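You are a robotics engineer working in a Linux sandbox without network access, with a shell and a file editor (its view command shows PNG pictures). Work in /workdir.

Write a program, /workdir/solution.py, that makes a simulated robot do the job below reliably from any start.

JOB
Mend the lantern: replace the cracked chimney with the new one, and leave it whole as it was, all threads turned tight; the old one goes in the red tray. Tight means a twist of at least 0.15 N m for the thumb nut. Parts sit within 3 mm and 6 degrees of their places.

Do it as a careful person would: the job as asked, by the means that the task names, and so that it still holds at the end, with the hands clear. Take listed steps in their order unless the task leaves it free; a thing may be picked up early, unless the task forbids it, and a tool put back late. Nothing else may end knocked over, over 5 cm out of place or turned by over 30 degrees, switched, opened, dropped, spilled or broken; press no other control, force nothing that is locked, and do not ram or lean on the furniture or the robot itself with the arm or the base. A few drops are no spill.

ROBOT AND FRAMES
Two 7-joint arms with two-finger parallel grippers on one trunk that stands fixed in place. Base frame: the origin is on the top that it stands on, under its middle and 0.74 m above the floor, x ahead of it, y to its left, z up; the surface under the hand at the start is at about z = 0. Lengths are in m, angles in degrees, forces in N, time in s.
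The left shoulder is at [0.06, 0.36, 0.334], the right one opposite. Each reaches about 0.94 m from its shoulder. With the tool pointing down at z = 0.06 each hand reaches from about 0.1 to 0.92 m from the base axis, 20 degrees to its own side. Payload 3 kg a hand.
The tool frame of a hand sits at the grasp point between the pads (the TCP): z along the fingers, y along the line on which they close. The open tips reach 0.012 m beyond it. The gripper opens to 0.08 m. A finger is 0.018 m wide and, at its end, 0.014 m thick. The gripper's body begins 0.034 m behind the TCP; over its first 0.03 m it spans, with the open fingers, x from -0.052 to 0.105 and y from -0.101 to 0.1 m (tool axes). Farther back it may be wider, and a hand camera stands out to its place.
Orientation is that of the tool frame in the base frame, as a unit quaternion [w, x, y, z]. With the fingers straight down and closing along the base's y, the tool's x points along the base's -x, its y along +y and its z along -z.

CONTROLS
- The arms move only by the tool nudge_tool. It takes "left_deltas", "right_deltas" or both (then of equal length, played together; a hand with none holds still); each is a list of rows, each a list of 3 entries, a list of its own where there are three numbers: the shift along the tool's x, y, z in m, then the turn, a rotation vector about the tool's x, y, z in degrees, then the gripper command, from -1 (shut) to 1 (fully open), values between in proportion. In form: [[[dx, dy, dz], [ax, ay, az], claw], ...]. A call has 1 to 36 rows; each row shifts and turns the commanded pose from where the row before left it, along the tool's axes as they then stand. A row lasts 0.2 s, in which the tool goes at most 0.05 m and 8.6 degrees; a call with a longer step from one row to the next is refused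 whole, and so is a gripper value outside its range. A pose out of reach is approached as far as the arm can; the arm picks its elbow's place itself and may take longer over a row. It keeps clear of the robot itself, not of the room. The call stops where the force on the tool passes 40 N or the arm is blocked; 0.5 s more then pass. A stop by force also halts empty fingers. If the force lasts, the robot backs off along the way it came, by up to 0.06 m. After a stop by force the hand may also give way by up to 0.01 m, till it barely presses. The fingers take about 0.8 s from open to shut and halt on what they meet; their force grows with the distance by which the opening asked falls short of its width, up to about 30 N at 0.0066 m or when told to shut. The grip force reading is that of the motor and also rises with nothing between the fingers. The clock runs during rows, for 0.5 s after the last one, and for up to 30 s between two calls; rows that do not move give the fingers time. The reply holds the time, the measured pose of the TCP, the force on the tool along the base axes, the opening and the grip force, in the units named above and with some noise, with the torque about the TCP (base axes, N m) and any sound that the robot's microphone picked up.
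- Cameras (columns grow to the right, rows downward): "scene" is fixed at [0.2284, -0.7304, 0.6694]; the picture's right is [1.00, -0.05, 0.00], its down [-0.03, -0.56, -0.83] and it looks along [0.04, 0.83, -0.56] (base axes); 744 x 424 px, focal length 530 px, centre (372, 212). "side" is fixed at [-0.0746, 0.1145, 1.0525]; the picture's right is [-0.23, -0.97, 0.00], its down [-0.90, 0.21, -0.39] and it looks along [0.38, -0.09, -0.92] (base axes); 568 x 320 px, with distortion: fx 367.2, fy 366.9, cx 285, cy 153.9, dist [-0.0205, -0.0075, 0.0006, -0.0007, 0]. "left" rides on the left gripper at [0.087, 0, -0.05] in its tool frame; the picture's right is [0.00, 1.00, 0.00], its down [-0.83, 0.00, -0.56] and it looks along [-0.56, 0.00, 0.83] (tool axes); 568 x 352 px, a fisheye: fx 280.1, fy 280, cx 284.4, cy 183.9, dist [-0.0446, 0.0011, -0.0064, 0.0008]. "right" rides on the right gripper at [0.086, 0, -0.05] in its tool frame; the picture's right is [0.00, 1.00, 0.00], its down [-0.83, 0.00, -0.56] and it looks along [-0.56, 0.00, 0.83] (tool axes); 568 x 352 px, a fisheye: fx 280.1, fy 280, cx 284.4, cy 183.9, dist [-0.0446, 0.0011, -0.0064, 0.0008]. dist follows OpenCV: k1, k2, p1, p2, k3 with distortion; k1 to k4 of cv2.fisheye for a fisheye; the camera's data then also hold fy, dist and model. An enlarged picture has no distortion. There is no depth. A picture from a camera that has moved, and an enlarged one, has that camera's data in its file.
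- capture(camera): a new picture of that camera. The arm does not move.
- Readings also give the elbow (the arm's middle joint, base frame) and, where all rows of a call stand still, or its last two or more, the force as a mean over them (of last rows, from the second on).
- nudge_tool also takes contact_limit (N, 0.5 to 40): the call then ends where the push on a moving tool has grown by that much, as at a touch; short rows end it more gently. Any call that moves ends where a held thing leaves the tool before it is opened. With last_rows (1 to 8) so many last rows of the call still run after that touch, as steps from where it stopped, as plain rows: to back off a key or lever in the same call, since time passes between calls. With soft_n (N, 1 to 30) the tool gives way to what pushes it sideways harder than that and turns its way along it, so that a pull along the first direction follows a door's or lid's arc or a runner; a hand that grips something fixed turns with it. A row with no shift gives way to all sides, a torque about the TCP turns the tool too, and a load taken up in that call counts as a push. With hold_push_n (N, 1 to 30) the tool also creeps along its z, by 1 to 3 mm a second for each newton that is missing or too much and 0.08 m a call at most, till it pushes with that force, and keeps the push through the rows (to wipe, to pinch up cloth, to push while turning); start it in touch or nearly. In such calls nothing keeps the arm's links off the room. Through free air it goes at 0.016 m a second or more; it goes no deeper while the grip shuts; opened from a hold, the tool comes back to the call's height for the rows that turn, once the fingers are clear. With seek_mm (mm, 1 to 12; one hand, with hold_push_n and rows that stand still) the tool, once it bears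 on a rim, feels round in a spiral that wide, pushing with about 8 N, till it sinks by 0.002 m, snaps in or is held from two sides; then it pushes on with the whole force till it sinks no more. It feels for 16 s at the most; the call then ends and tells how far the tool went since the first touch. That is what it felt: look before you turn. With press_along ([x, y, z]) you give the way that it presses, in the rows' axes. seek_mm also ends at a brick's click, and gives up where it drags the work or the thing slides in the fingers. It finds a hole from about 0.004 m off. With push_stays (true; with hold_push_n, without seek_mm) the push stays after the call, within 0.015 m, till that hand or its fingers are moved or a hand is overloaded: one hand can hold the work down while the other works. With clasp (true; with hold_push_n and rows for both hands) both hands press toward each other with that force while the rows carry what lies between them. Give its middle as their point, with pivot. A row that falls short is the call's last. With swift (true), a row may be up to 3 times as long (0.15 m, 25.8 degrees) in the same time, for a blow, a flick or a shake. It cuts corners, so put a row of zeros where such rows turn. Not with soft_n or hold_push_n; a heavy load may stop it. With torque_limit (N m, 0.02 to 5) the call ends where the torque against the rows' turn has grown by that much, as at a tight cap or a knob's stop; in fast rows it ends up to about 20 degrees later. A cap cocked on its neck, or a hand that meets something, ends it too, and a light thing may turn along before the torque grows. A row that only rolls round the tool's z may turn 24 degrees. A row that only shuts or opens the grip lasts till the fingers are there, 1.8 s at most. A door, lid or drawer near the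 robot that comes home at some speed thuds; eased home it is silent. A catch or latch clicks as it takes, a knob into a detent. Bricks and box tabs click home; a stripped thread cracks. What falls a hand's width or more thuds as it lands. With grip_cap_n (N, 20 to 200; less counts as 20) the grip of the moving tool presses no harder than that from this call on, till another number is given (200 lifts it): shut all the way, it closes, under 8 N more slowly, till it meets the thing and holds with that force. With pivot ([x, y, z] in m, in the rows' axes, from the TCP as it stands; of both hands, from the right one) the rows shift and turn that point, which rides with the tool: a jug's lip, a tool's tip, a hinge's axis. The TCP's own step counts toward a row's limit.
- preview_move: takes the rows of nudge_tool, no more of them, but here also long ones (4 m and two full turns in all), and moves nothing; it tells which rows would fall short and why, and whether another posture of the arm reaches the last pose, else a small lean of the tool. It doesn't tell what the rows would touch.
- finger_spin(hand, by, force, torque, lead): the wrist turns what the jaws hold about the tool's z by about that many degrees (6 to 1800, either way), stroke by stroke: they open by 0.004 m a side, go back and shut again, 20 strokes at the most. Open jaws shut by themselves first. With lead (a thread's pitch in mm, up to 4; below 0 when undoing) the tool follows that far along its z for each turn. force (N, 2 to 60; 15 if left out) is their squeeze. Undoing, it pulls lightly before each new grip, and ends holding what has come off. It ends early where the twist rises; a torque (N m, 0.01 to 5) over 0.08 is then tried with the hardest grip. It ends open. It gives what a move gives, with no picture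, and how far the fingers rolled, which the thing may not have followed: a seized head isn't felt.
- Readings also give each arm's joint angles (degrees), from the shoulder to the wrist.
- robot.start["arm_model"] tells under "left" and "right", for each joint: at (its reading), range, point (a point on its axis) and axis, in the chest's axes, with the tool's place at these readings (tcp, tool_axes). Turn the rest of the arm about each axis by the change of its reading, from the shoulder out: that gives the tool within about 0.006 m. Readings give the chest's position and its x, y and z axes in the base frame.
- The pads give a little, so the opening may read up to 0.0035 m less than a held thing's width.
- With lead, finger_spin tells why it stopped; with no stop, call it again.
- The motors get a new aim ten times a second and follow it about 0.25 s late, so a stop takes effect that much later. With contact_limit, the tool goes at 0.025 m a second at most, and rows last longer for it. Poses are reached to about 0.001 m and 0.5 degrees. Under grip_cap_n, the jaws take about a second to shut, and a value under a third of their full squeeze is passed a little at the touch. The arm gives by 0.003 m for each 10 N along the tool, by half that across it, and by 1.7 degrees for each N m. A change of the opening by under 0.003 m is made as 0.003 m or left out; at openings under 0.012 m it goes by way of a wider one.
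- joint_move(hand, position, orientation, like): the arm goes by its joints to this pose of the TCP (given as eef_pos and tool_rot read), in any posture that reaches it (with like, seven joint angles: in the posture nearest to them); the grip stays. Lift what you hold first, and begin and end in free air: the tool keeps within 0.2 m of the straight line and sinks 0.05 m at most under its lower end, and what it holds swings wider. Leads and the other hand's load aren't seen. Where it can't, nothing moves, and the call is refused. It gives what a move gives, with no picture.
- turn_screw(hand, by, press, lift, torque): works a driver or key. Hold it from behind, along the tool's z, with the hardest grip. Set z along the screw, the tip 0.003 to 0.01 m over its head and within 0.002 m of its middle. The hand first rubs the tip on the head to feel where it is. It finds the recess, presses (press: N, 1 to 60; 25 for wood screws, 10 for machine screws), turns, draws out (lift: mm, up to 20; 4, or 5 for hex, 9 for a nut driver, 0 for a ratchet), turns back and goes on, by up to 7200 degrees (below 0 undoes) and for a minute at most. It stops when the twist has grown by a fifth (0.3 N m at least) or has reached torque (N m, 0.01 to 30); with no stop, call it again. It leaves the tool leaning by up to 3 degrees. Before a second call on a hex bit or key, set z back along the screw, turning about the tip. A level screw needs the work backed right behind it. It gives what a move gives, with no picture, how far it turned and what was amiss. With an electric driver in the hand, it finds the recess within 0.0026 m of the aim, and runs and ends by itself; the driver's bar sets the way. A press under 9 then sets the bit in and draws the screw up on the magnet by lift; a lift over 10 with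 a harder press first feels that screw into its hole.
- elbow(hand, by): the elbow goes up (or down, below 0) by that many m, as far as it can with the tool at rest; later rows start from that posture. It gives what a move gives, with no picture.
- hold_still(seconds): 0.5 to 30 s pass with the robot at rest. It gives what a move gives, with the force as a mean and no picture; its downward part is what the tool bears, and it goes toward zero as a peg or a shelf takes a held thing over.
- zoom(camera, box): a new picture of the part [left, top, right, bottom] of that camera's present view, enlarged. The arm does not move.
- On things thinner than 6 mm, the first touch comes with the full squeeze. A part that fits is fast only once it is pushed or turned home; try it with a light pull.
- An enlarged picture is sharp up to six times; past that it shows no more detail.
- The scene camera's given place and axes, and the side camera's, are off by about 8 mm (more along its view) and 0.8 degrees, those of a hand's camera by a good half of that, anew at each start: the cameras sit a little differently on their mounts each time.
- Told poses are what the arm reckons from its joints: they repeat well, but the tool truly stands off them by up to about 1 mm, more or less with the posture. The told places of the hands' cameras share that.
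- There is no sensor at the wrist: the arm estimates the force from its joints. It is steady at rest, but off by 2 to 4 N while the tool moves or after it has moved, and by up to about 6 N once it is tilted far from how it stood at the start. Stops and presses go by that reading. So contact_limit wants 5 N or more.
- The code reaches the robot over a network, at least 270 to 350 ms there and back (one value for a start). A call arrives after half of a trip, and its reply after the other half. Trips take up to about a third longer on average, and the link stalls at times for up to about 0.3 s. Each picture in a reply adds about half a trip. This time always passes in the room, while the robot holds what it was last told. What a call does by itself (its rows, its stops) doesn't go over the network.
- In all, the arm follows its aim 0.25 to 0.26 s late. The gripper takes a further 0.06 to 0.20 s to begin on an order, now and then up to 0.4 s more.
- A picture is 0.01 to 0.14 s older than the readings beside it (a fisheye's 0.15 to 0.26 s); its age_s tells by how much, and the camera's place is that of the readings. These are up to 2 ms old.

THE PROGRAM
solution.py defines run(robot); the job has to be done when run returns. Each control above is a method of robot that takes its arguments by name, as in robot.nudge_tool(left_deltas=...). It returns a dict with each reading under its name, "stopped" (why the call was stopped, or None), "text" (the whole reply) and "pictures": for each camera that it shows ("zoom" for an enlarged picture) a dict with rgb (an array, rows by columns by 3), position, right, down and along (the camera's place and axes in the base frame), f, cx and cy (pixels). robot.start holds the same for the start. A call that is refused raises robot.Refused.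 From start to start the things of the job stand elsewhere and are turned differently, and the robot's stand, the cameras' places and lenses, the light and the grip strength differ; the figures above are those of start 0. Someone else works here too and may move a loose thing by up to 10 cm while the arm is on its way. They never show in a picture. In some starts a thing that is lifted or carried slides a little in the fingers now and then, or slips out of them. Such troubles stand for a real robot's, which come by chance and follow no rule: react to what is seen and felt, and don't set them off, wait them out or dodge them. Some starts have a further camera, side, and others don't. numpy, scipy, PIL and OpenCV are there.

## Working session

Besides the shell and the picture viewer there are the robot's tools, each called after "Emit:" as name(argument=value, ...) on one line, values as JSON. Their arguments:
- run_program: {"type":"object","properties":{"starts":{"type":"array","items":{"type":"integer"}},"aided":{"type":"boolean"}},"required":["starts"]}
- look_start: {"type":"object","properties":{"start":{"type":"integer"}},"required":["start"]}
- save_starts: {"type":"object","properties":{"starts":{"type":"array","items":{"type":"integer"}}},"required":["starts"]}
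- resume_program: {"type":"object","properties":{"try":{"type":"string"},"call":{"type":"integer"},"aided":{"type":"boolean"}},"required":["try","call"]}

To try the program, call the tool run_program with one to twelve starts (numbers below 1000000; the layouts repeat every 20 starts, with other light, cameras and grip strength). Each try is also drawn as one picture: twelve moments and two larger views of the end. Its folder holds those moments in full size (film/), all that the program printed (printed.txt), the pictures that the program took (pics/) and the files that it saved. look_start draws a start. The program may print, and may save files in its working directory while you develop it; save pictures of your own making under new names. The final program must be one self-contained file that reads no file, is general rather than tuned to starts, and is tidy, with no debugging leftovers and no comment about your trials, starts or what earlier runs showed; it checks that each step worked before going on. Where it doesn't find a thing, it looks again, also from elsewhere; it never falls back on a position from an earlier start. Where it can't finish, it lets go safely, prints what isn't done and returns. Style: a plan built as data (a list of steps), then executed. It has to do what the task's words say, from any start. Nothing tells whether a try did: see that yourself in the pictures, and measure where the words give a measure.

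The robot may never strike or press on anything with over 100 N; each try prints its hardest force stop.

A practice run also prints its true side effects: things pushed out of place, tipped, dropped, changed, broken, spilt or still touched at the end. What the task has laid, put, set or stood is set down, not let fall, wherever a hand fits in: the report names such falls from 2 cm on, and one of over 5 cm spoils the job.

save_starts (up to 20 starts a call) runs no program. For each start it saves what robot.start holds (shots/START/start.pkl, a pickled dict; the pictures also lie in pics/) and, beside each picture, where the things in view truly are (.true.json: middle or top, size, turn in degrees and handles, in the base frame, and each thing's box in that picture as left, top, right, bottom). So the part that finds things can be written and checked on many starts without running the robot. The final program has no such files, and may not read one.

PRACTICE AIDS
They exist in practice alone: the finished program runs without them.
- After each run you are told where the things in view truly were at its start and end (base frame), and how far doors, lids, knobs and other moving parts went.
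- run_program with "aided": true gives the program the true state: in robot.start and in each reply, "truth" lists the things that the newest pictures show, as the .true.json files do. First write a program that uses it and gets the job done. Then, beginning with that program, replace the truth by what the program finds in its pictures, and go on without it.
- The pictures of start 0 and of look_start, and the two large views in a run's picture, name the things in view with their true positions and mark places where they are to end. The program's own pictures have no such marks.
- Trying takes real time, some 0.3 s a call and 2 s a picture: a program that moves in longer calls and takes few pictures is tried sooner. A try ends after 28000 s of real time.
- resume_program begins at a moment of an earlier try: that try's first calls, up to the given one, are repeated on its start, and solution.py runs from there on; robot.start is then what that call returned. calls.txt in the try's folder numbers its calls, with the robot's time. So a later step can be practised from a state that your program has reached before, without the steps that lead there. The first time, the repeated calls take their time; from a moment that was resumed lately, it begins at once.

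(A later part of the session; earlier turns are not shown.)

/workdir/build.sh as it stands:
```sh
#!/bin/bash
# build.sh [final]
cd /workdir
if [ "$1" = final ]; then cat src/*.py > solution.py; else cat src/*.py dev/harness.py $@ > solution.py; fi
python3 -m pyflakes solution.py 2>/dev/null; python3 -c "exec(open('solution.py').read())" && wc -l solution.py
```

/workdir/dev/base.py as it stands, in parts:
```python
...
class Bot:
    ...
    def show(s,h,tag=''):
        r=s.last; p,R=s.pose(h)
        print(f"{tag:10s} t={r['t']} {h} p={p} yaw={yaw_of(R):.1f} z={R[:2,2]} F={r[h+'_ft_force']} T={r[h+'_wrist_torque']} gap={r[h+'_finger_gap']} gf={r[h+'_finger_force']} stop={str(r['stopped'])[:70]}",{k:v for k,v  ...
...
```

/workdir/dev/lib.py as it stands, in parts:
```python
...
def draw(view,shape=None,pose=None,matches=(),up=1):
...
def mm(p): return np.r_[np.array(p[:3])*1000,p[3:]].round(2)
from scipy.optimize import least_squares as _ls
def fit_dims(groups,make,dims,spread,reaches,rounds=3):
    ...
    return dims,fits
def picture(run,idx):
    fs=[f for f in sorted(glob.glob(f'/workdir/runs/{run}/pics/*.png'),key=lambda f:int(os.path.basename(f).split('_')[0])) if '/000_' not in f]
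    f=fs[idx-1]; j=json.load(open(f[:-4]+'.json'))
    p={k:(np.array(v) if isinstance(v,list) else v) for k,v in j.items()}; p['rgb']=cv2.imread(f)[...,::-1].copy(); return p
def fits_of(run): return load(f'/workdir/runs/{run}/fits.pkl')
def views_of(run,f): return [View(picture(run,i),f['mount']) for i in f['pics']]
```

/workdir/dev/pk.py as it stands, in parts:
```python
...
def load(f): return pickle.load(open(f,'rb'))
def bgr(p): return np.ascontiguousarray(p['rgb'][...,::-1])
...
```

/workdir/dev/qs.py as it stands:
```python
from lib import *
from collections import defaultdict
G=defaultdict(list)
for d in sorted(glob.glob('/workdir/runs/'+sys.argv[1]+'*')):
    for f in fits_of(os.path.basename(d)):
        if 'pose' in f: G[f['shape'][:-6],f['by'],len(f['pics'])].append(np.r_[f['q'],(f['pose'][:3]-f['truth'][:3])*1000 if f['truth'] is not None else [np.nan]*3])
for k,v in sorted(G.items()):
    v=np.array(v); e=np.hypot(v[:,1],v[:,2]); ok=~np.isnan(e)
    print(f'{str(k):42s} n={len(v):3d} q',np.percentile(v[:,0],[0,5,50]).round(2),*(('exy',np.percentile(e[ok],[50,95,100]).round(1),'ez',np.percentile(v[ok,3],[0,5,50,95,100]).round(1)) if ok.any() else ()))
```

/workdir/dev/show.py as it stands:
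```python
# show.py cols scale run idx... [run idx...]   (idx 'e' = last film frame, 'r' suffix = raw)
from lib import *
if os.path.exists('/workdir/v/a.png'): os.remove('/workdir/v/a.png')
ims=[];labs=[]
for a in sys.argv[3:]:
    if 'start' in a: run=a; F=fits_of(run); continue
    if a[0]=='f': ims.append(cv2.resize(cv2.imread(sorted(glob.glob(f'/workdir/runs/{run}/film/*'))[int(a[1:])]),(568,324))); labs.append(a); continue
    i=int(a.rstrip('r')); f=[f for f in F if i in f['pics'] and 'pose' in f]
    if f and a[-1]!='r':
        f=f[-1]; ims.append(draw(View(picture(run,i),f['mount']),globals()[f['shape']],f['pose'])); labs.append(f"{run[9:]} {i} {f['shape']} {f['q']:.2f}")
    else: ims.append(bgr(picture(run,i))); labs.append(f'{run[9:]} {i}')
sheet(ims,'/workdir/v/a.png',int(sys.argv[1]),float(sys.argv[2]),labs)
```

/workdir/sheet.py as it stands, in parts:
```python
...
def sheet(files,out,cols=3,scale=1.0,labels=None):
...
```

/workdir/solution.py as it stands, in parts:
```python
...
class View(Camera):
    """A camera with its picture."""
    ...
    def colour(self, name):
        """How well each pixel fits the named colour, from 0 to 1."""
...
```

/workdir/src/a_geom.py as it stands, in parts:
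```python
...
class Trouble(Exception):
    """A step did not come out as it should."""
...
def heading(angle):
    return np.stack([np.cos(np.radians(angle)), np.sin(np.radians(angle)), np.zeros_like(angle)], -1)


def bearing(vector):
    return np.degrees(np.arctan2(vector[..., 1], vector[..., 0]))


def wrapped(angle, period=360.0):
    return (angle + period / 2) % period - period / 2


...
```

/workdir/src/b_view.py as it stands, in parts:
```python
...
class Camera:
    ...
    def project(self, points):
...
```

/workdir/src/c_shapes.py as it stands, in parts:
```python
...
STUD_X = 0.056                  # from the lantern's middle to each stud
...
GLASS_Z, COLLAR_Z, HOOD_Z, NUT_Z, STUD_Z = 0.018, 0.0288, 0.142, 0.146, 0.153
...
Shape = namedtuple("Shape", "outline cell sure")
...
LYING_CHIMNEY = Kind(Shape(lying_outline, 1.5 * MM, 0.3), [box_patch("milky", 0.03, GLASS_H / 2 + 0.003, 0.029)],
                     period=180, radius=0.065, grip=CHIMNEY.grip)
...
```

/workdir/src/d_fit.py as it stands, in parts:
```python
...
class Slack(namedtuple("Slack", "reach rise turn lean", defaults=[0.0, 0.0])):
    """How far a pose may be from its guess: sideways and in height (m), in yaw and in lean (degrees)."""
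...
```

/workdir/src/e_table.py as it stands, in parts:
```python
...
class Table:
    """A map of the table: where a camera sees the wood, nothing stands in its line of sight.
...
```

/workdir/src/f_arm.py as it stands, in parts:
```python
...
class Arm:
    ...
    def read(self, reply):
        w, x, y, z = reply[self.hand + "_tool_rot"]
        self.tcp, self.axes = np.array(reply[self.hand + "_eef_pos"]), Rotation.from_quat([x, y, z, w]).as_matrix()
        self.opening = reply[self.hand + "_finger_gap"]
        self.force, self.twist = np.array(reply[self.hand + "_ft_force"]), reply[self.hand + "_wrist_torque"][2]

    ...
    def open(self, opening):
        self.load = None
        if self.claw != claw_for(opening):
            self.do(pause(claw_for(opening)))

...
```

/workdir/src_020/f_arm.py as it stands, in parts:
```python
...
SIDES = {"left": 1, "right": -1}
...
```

```bash
cd /workdir && cat dev/pk.py && cat > dev/harness.py <<'EOF'


# ================================================================ dev harness (not in the final file)
import pickle as _pk, time as _time, traceback as _tb, sys as _sys, zlib as _zl, base64 as _b64
np.set_printoptions(precision=2, suppress=True, linewidth=220)
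_S = dict(t=0.0, call=0, pic=0, truth={}, fits=[], job=None, step='', states=[])
_KINDS = {n: v for n, v in globals().items() if isinstance(v, Kind)}
def _kname(kind): return [n for n, v in _KINDS.items() if v is kind][0]
def _mm(p): return np.r_[np.array(p[:3]) * 1000, p[3:]].round(1).tolist()
def _log(*a):
    with open('log.txt', 'a') as f: f.write(f"{_S['call']:4d} {_S['t']:6.1f} " + ' '.join(str(x) for x in a) + '\n')
class _Robot:
    def __init__(s, r, start=None): s._r = r; s.start = start or r.start; s.Refused = r.Refused
    def __getattr__(s, name):
        fn = getattr(s._r, name)
        def call(**k):
            try: r = fn(**k)
            except s.Refused as e: _log('REFUSED', name, e); raise
            _S['call'] += 1; _S['t'] = r.get('t', _S['t'])
            for p in (r.get('pictures') or {}).values(): _S['pic'] += 1; p['idx'] = _S['pic']; p['call'] = _S['call']
            if 'truth' in r: _S['truth'] = r.pop('truth') or []
            hs = [k['hand']] if 'hand' in k else [h for h in SIDES if h + '_deltas' in k]
            for h in hs:
                a = _S['job'].arms[h]; w, x, y, z = r[h + '_tool_rot']; R = Rotation.from_quat([x, y, z, w]).as_matrix()
                extra = {q: v for q, v in r.items() if not q.startswith(('left_', 'right_', 'chest', 'pict', 'text', 'stopped', 'arm_m')) and q != 't'}
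                _log(name[:5], h[0], len(k.get(h + '_deltas', [])), ('d' + str(_mm(a.aim_axes @ k[h + '_deltas'][0][0]))) if len(k.get(h + '_deltas', [])) == 1 else '', {q: v for q, v in k.items() if 'deltas' not in q and q != 'hand'} or '', _mm(r[h + '_eef_pos']), f"y{wrapped(bearing(R[:, 1]) - 90):.1f}" + (f" t{a.tilt:.0f}" if a.tilt else '') + f" j7={r[h + '_joint angles'][6]}",
                     'F', r[h + '_ft_force'], 'Tz', r[h + '_wrist_torque'][2], 'gap', r[h + '_finger_gap'], r[h + '_finger_force'], r['stopped'] or '', extra or '', r['text'][:260].replace('\n', ' ') if name != 'nudge_tool' or 'out of reach' in r['text'] else '')
            return r
        return call
def _true_near(pose, shape):
    names = {'nut': ['thumb nut'], 'hood': ['lantern hood'], 'foot': ['lantern foot'], 'stud': ['lantern foot'], 'studs': ['lantern foot']}.get(shape, ['new chimney', 'cracked chimney'])
    c = []
    for t in _S['truth']:
        if t['name'] in names and 'centre' in t:
            p = np.r_[t['centre'][:2], NUT_Z if shape == 'studs' else t['foot_top_z'][0], t['yaw'], t['tilt'], 0]
            c += [np.r_[p[:2] + s * STUD_X * heading(p[3])[:2], NUT_Z, p[3:]] for s in (1, -1)] if shape == 'stud' else [p]
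    return min(c, key=lambda p: np.linalg.norm(p[:3] - pose[:3])) if c else None
def _callers():
    f, out = _sys._getframe(2), []
    while f and len(out) < 2:
        if f.f_code.co_name not in ('glance', 'sight', '<lambda>'): out.append(f.f_code.co_name)
        f = f.f_back
    return '<'.join(out)
def _err(pose, t): return '' if t is None else f"err {_mm(pose - t)[:3]} {wrapped(pose[3] - t[3], 180):.0f} tilt {t[4]}"
_measure = measure
def measure(view, shape, guess, slack):
    f = _measure(view, shape, guess, slack); name = shape.outline.__name__[:-8]; t = _true_near(f.pose, name)
    hand = min(SIDES, key=lambda h: np.linalg.norm(_S['job'].arms[h].tcp - view.eye))
    _S['fits'].append(dict(calls=[view.picture['call']], pics=[view.picture['idx']], shape=name, cell=shape.cell, guess=guess.copy(), slack=tuple(slack), pose=f.pose.copy(), q=f.quality, truth=t, step=_S['step'], mount=_S['job'].arms[hand].mount.copy(), hand=hand, by=_callers()))
    _log('   FIT', name, 'pic', view.picture['idx'], f'q={f.quality:.2f}', _mm(f.pose), 'moved', _mm(f.pose - guess)[:4], _err(f.pose, t))
    return f
_agreed = agreed
def agreed(fits, slack):
    pose = _agreed(fits, slack); last = _S['fits'][-1]
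    _S['fits'].append({**last, 'pose': pose.copy(), 'by': 'AGREED ' + last['by'], 'pics': [f.match.view.picture['idx'] for f in fits], 'agreed': True})
    _log('   AGREED', _mm(pose), _err(pose, last['truth'])); return pose
_scan = scan
def scan(views, kind, z, middle, reach, *a):
    out = _scan(views, kind, z, middle, reach, *a); name = _kname(kind)
    _S['fits'].append(dict(pics=[v.picture.get('idx') for v in views], shape='scan ' + name, out=[(p.copy(), s) for p, s in out], z=z, middle=np.array(middle), step=_S['step']))
    _log('   SCAN', name, [v.picture.get('idx') for v in views], ' '.join(f'{_mm(p[:4])}:{s:.2f}' for p, s in out[:3])); return out
_free_spot = Table.free_spot
def _spot(s, arm, *a):
    out = _free_spot(s, arm, *a); _log('   SPOT', arm.hand, f'{out[0] * 1000:.0f}', _mm(out[1]), f'{out[2]:.0f}'); return out
Table.free_spot = _spot
_init = Trouble.__init__
def _trouble(s, *a): _init(s, *a); _log('TROUBLE', *a)
Trouble.__init__ = _trouble
def _slim(p): return {**p, 'rgb': np.zeros_like(p['rgb'])}
def _state(job, index):
    arms = {h: {**{k: v for k, v in vars(a).items() if k not in ('robot', 'table', 'load', 'first_picture')}, 'load': a.load and a.load.name, 'first_picture': (_slim(a.first_picture[0]), *a.first_picture[1:])} for h, a in job.arms.items()}
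    things = [{**vars(t), 'kind': _kname(t.kind), 'kinds': None} for t in job.things]
    start = {**{k: v for k, v in job.robot.start.items() if k not in ('truth', 'pictures')}, 'pictures': {n: _slim(p) for n, p in job.robot.start['pictures'].items()}}
    return _zl.compress(_pk.dumps(dict(index=index, call=_S['call'], arms=arms, things=things, start=start, table=job.table and vars(job.table))))
def _restore(job, st):
    for t, v in zip(job.things, st['things']): vars(t).update({**v, 'kind': _KINDS[v['kind']], 'kinds': t.kinds})
    job.table = Table.__new__(Table); vars(job.table).update(st['table'])
    for h, a in job.arms.items():
        vars(a).update(st['arms'][h]); a.table = job.table; a.load = next((t for t in job.things if t.name == a.load), None)
_Job, _PLAN = Job, PLAN
def Job(robot):
    _S['job'] = _Job(robot)
    if _S.get('resume'): _restore(_S['job'], _S['resume'])
    return _S['job']
def _save(): _pk.dump(_S['fits'], open('fits.pkl', 'wb')); _pk.dump(_S['states'], open('states.pkl', 'wb'))
_attempt = attempt
def attempt(job, step):
    _S['step'] = step.words; _log('=====', step.words)
    if step in _PLAN: _S['states'].append((_PLAN.index(step), _S['call'], _state(job, _PLAN.index(step))))
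    ok = _attempt(job, step); _save()
    return ok
_run = run
def run(robot):
    global PLAN
    start = None
    if '_RESUME' in globals():
        st = _S['resume'] = _pk.loads(_zl.decompress(_b64.b64decode(_RESUME))); start = st['start']; _S['call'] = st['call']
        PLAN = _PLAN[st['index']:globals().get('_UNTIL')]
    if '_TWEAK' in globals(): PLAN = _TWEAK(PLAN)
    try: _run(_Robot(robot, start))
    except Exception: _log(_tb.format_exc()); print(_tb.format_exc()[-700:])
    _save()
EOF
cat > dev/mkresume.py <<'EOF'
# mkresume.py RUN index [until] -> dev/_state.py ; prints the call number
import sys, base64; sys.path.insert(0,'/workdir/dev')
from pk import *
for index,call,blob in load(f'/workdir/runs/{sys.argv[1]}/states.pkl'):
    if index==int(sys.argv[2]):
        open('/workdir/dev/_state.py','w').write(f"_RESUME = {base64.b64encode(blob)!r}\n_UNTIL = {sys.argv[3] if len(sys.argv)>3 else None}\n"); print('call',call,len(blob))
EOF
python3 - <<'EOF'
import re
s=open('/workdir/dev/lib.py').read()
a=s.index('from scipy.optimize'); b=s.index('def picture(')
s=s[:a]+s[b:]+'''def shape_of(f): return Shape(globals()[f['shape']+'_outline'],f['cell'],0)
def refit(run,f): return measure(views_of(run,f)[-1],shape_of(f),f['guess'],Slack(*f['slack']))
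'''
open('/workdir/dev/lib.py','w').write(s)
s=open('/workdir/dev/show.py').read()
s=s.replace("globals()[f['shape']]","shape_of(f)").replace("and 'pose' in f]","and 'pose' in f and not f.get('agreed')]")
open('/workdir/dev/show.py','w').write(s)
s=open('/workdir/dev/qs.py').read()
s=s.replace("f['shape'][:-6],f['by'],len(f['pics'])","f['shape'],f['by']").replace("42s","58s")
open('/workdir/dev/qs.py','w').write(s)
EOF
./build.sh; python3 -m pyflakes --version
```

```text
import pickle,glob,cv2,numpy as np,sys
sys.path.insert(0,'/workdir')
from sheet import sheet
def load(f): return pickle.load(open(f,'rb'))
def bgr(p): return np.ascontiguousarray(p['rgb'][...,::-1])
if __name__=='__main__':
    fs=sys.argv[3:]
    sheet([bgr(load(f)['pic']) for f in fs],'/workdir/v/a.png',int(sys.argv[1]),float(sys.argv[2]),[f[5:-4] for f in fs])
import json
def truths(s):
    T={}
    for f in sorted(glob.glob(f'/workdir/shots/{s%20}/pics/*.true.json')):
        for t in json.load(open(f))['things']:
            if 'centre' in t: T[t['name']]=t
    return T
def alltruth(d):
    T=truths(int(d.split('start')[1].strip('/')))
    for f in sorted(glob.glob(d+'/*.pkl'))[:12]:
        for t in load(f).get('truth') or []:
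            if 'centre' in t and t['name'] not in T: T[t['name']]=t
    return T
1441 solution.py
python3.13: No module named pyflakes
```

```bash
cd /workdir && cat > dev/undef.py <<'EOF'
import symtable, builtins, sys, ast, re
src=open('/workdir/solution.py').read(); g={}; exec(src,g)
def walk(t):
    for s in t.get_symbols():
        if s.is_global() and s.is_referenced() and s.get_name() not in g and not hasattr(builtins,s.get_name()) and not s.get_name().startswith('_'): print('undefined',s.get_name(),'in',t.get_name())
    for c in t.get_children(): walk(c)
walk(symtable.symtable(src,'s','exec'))
body=src.split('# ================================================================ dev harness')[0]
for n in ast.walk(ast.parse(body)):
    names=[n.name] if isinstance(n,(ast.FunctionDef,ast.ClassDef)) else [n.id] if isinstance(n,ast.Name) and isinstance(n.ctx,ast.Store) else []
    for x in names:
        if len(re.findall(r'\b'+x+r'\b',body))<2 and x not in ('run','_') : print('unused',x)
EOF
sed -i 's#python3 -m pyflakes solution.py 2>/dev/null;#python3 dev/undef.py;#' build.sh && ./build.sh; cd dev && cat > t17.py <<'EOF'
from lib import *
run='020_start20'; F=fits_of(run)
for f in F:
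    if set(f['pics'])&set(range(100,116)): print(f['pics'],f['shape'],f.get('hand'))
m=[f['mount'] for f in F if f.get('hand')=='right'][-1]
ims=[]
for i in range(104,112):
    p=picture(run,i); v=View(p,m); ims+= [bgr(p), cv2.cvtColor((v.colour('milky')*255).astype(np.uint8),cv2.COLOR_GRAY2BGR)]
    print(i,p['position'],[(mm(q)[:4].tolist(),round(float(s),2)) for q,s in scan([v],LYING_CHIMNEY,0.0,np.array([0.45,-0.28]),0.2)[:3]])
sheet(ims,'/workdir/v/a.png',4,0.7,[str(104+i//2) for i in range(16)])
EOF
python3 t17.py
```

```text
undefined colour in top
undefined z in top
undefined n in top
undefined v in top
1441 solution.py
[100] scan TRAY None
[101] top_rim_shape left
[102] scan CHIMNEY None
[103] top_rim_shape right
[104] top_rim_shape right
[105] scan CHIMNEY None
[106] scan CHIMNEY None
[107] scan CHIMNEY None
[108] scan CHIMNEY None
[109, 110, 111, 112] scan CHIMNEY None
[113] scan CHIMNEY None
[114] scan CHIMNEY None
[115] scan CHIMNEY None
104 [ 0.304 -0.344  0.165] [([472.5, -187.5, 0.0, 90.0], 0.23), ([580.0, -90.0, 0.0, 20.0], 0.22), ([462.5, -237.5, 0.0, 80.0], 0.21)]
105 [ 0.304 -0.344  0.352] [([460.0, -302.5, 0.0, 160.0], 0.72), ([605.0, -270.0, 0.0, 20.0], 0.52), ([412.5, -285.0, 0.0, 160.0], 0.46)]
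106 [ 0.304 -0.344  0.352] [([460.0, -302.5, 0.0, 160.0], 0.72), ([605.0, -270.0, 0.0, 20.0], 0.53), ([412.5, -285.0, 0.0, 160.0], 0.46)]
107 [ 0.402 -0.329  0.352] [([645.0, -172.5, 0.0, 20.0], 0.53), ([442.5, -297.5, 0.0, 160.0], 0.47), ([395.0, -280.0, 0.0, 160.0], 0.4)]
108 [ 0.257 -0.256  0.352] [([470.0, -310.0, 0.0, 160.0], 0.76), ([422.5, -292.5, 0.0, 160.0], 0.5), ([537.5, -122.5, 0.0, 10.0], 0.45)]
109 [0.212 0.37  0.532] [([467.5, -327.5, 0.0, 170.0], 0.47), ([425.0, -300.0, 0.0, 140.0], 0.42), ([565.0, -480.0, 0.0, 110.0], 0.37)]
110 [ 0.21  -0.369  0.53 ] [([460.0, -302.5, 0.0, 160.0], 0.7), ([597.5, -265.0, 0.0, 170.0], 0.46), ([647.5, -255.0, 0.0, 30.0], 0.45)]
111 [0.013 0.701 0.761] [([472.5, -310.0, 0.0, 170.0], 0.49), ([427.5, -285.0, 0.0, 150.0], 0.47), ([515.0, -132.5, 0.0, 140.0], 0.36)]
```

View /workdir/v/a.png

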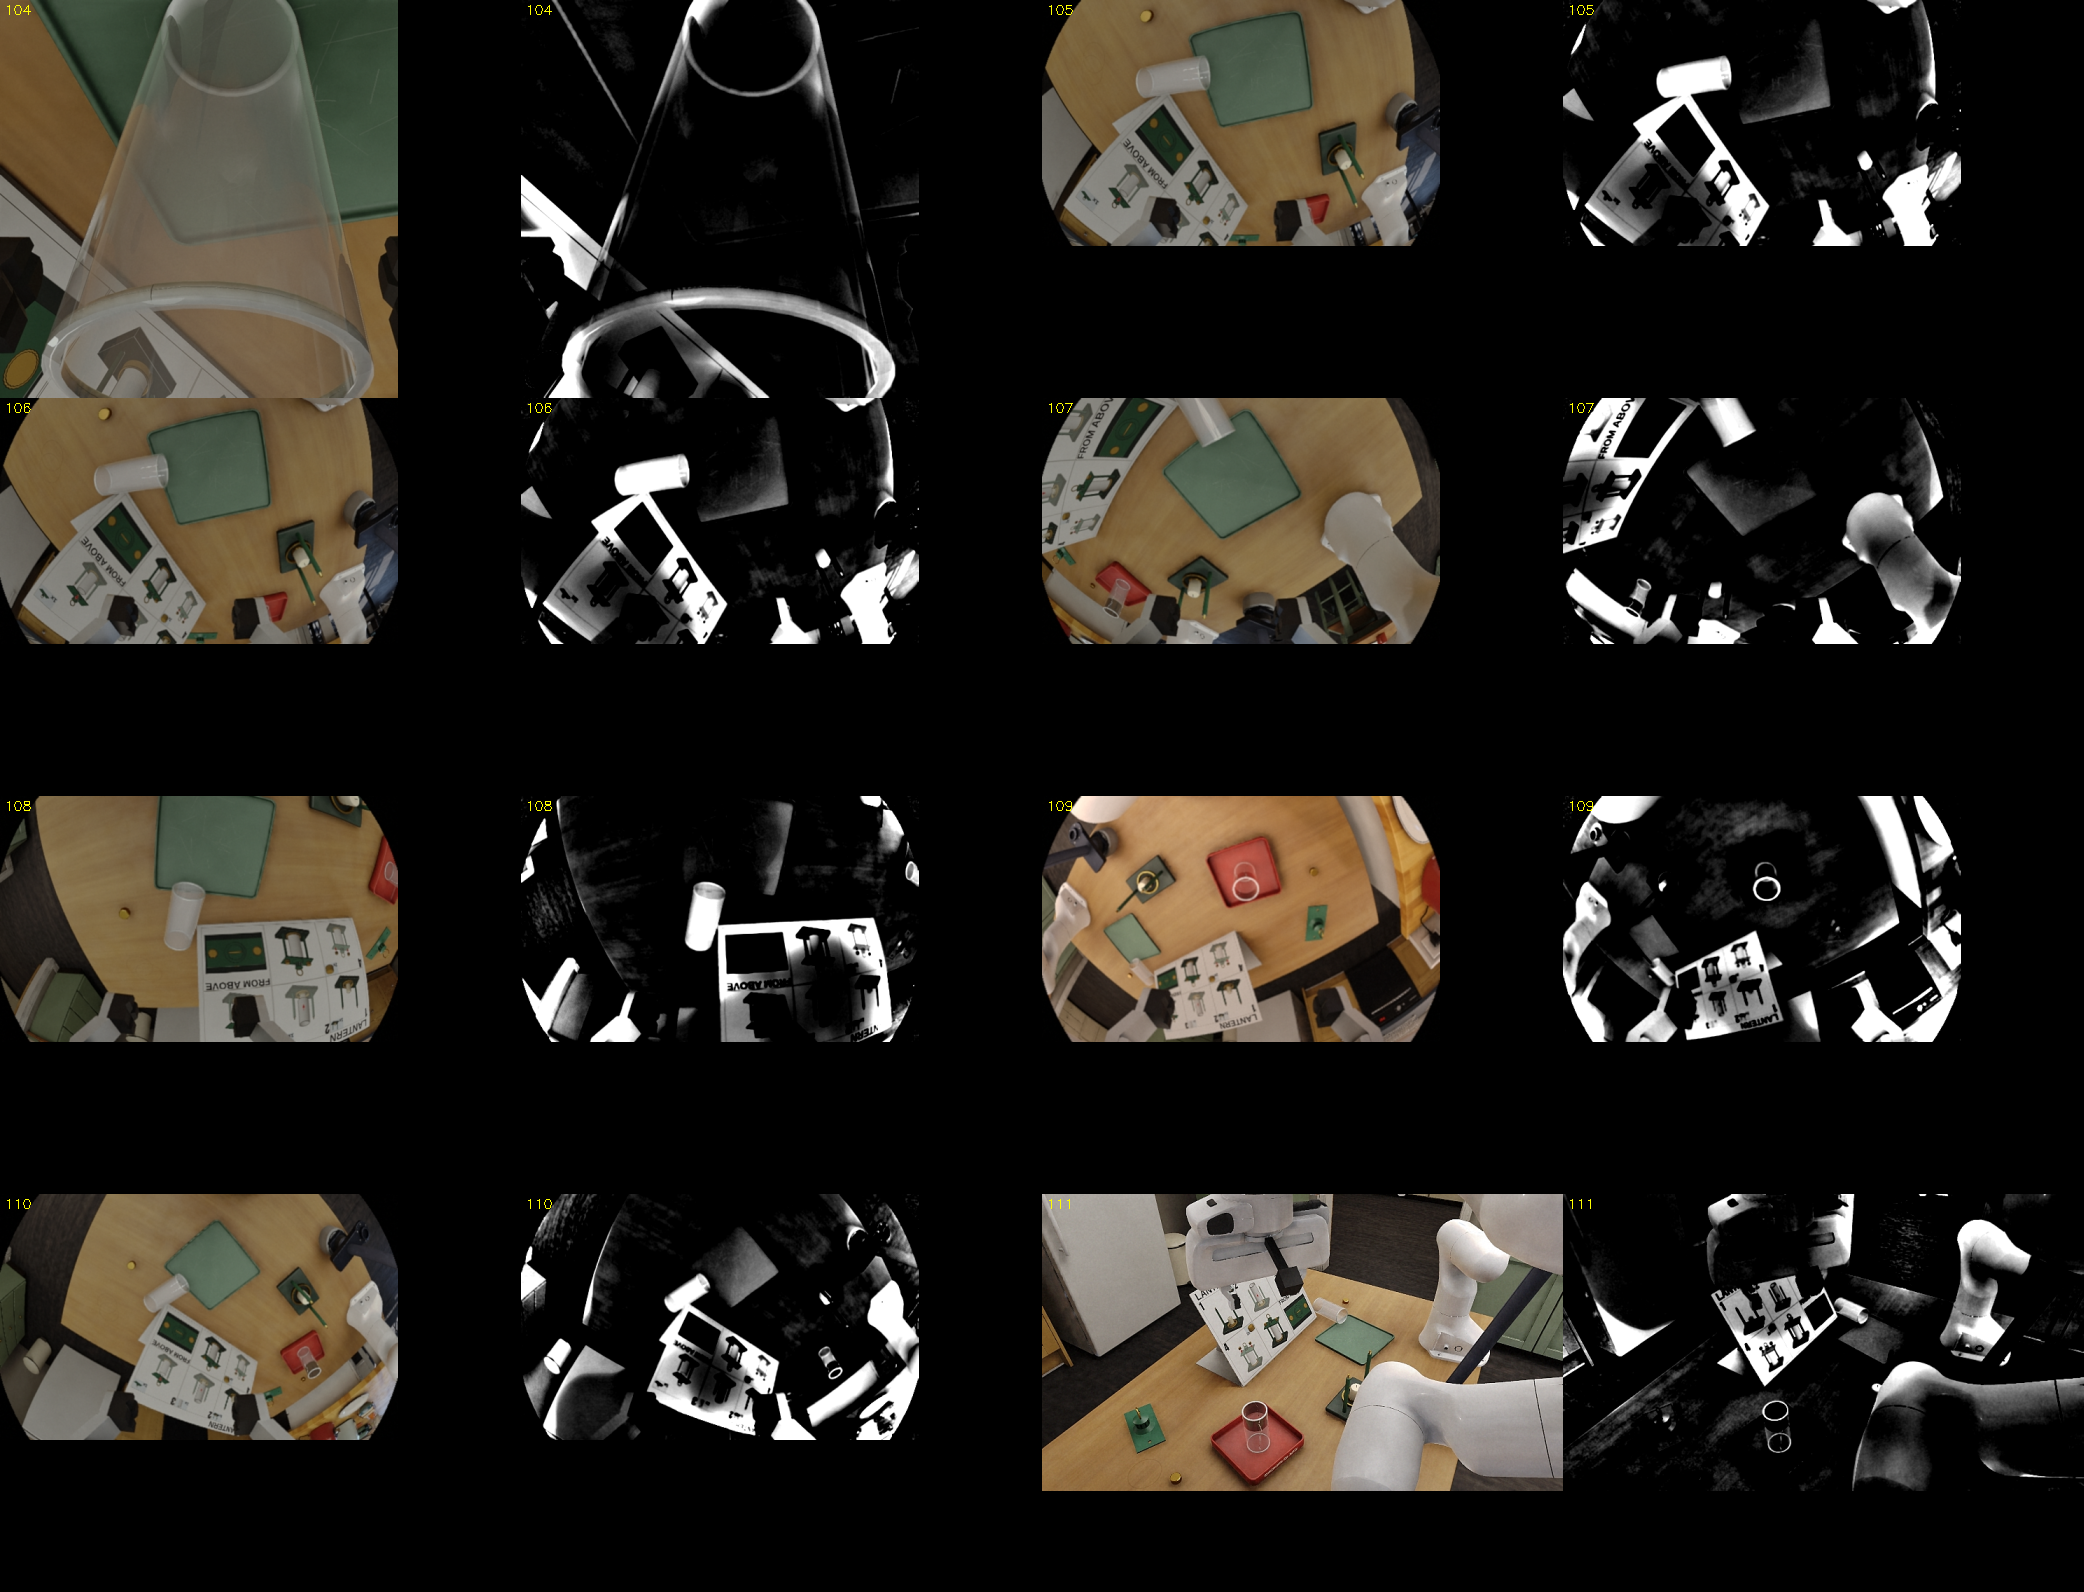

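```bash
cd /workdir/dev && cat > t17.py <<'EOF'
from lib import *
run='020_start20'; F=fits_of(run)
m=[f['mount'] for f in F if f.get('hand')=='right'][-1]
ims=[];fits=[]
for i in (105,108,110):
    p=picture(run,i); v=View(p,m)
    g=scan([v],LYING_CHIMNEY,0.0,np.array([0.45,-0.28]),0.2)[0][0]
    f=measure(v,LYING_CHIMNEY.shape,g,Slack(0.012,0.01,8,6)); print(mm(g),mm(f.pose),f.quality); fits.append(f)
    c=v.project(f.pose[:3]).astype(int); im=draw(v,LYING_CHIMNEY.shape,f.pose,up=5); ims.append(im[max(0,c[1]-70)*5:(c[1]+70)*5,(c[0]-70)*5:(c[0]+70)*5])
print(mm(agreed(fits[:2],Slack(0.0075,0.0045,3,4))))
sheet(ims,'/workdir/v/a.png',3,0.8,['a','b','c'])
EOF
python3 t17.py
```

```text
[ 460.  -302.5    0.   160.     0.     0. ] [ 444.5  -301.59   14.91  159.46   -3.03   -1.19] 0.31723252641204874
[ 470. -310.    0.  160.    0.    0.] [ 443.89 -299.8    13.53  160.34   -4.75   -0.23] 0.31451561773447206
[ 460.  -302.5    0.   160.     0.     0. ] [ 446.28 -300.78   10.72  159.44   -2.5    -0.32] 0.3503995790382689
[ 446.33 -298.94   11.69  159.78   -3.63   -4.94]
```

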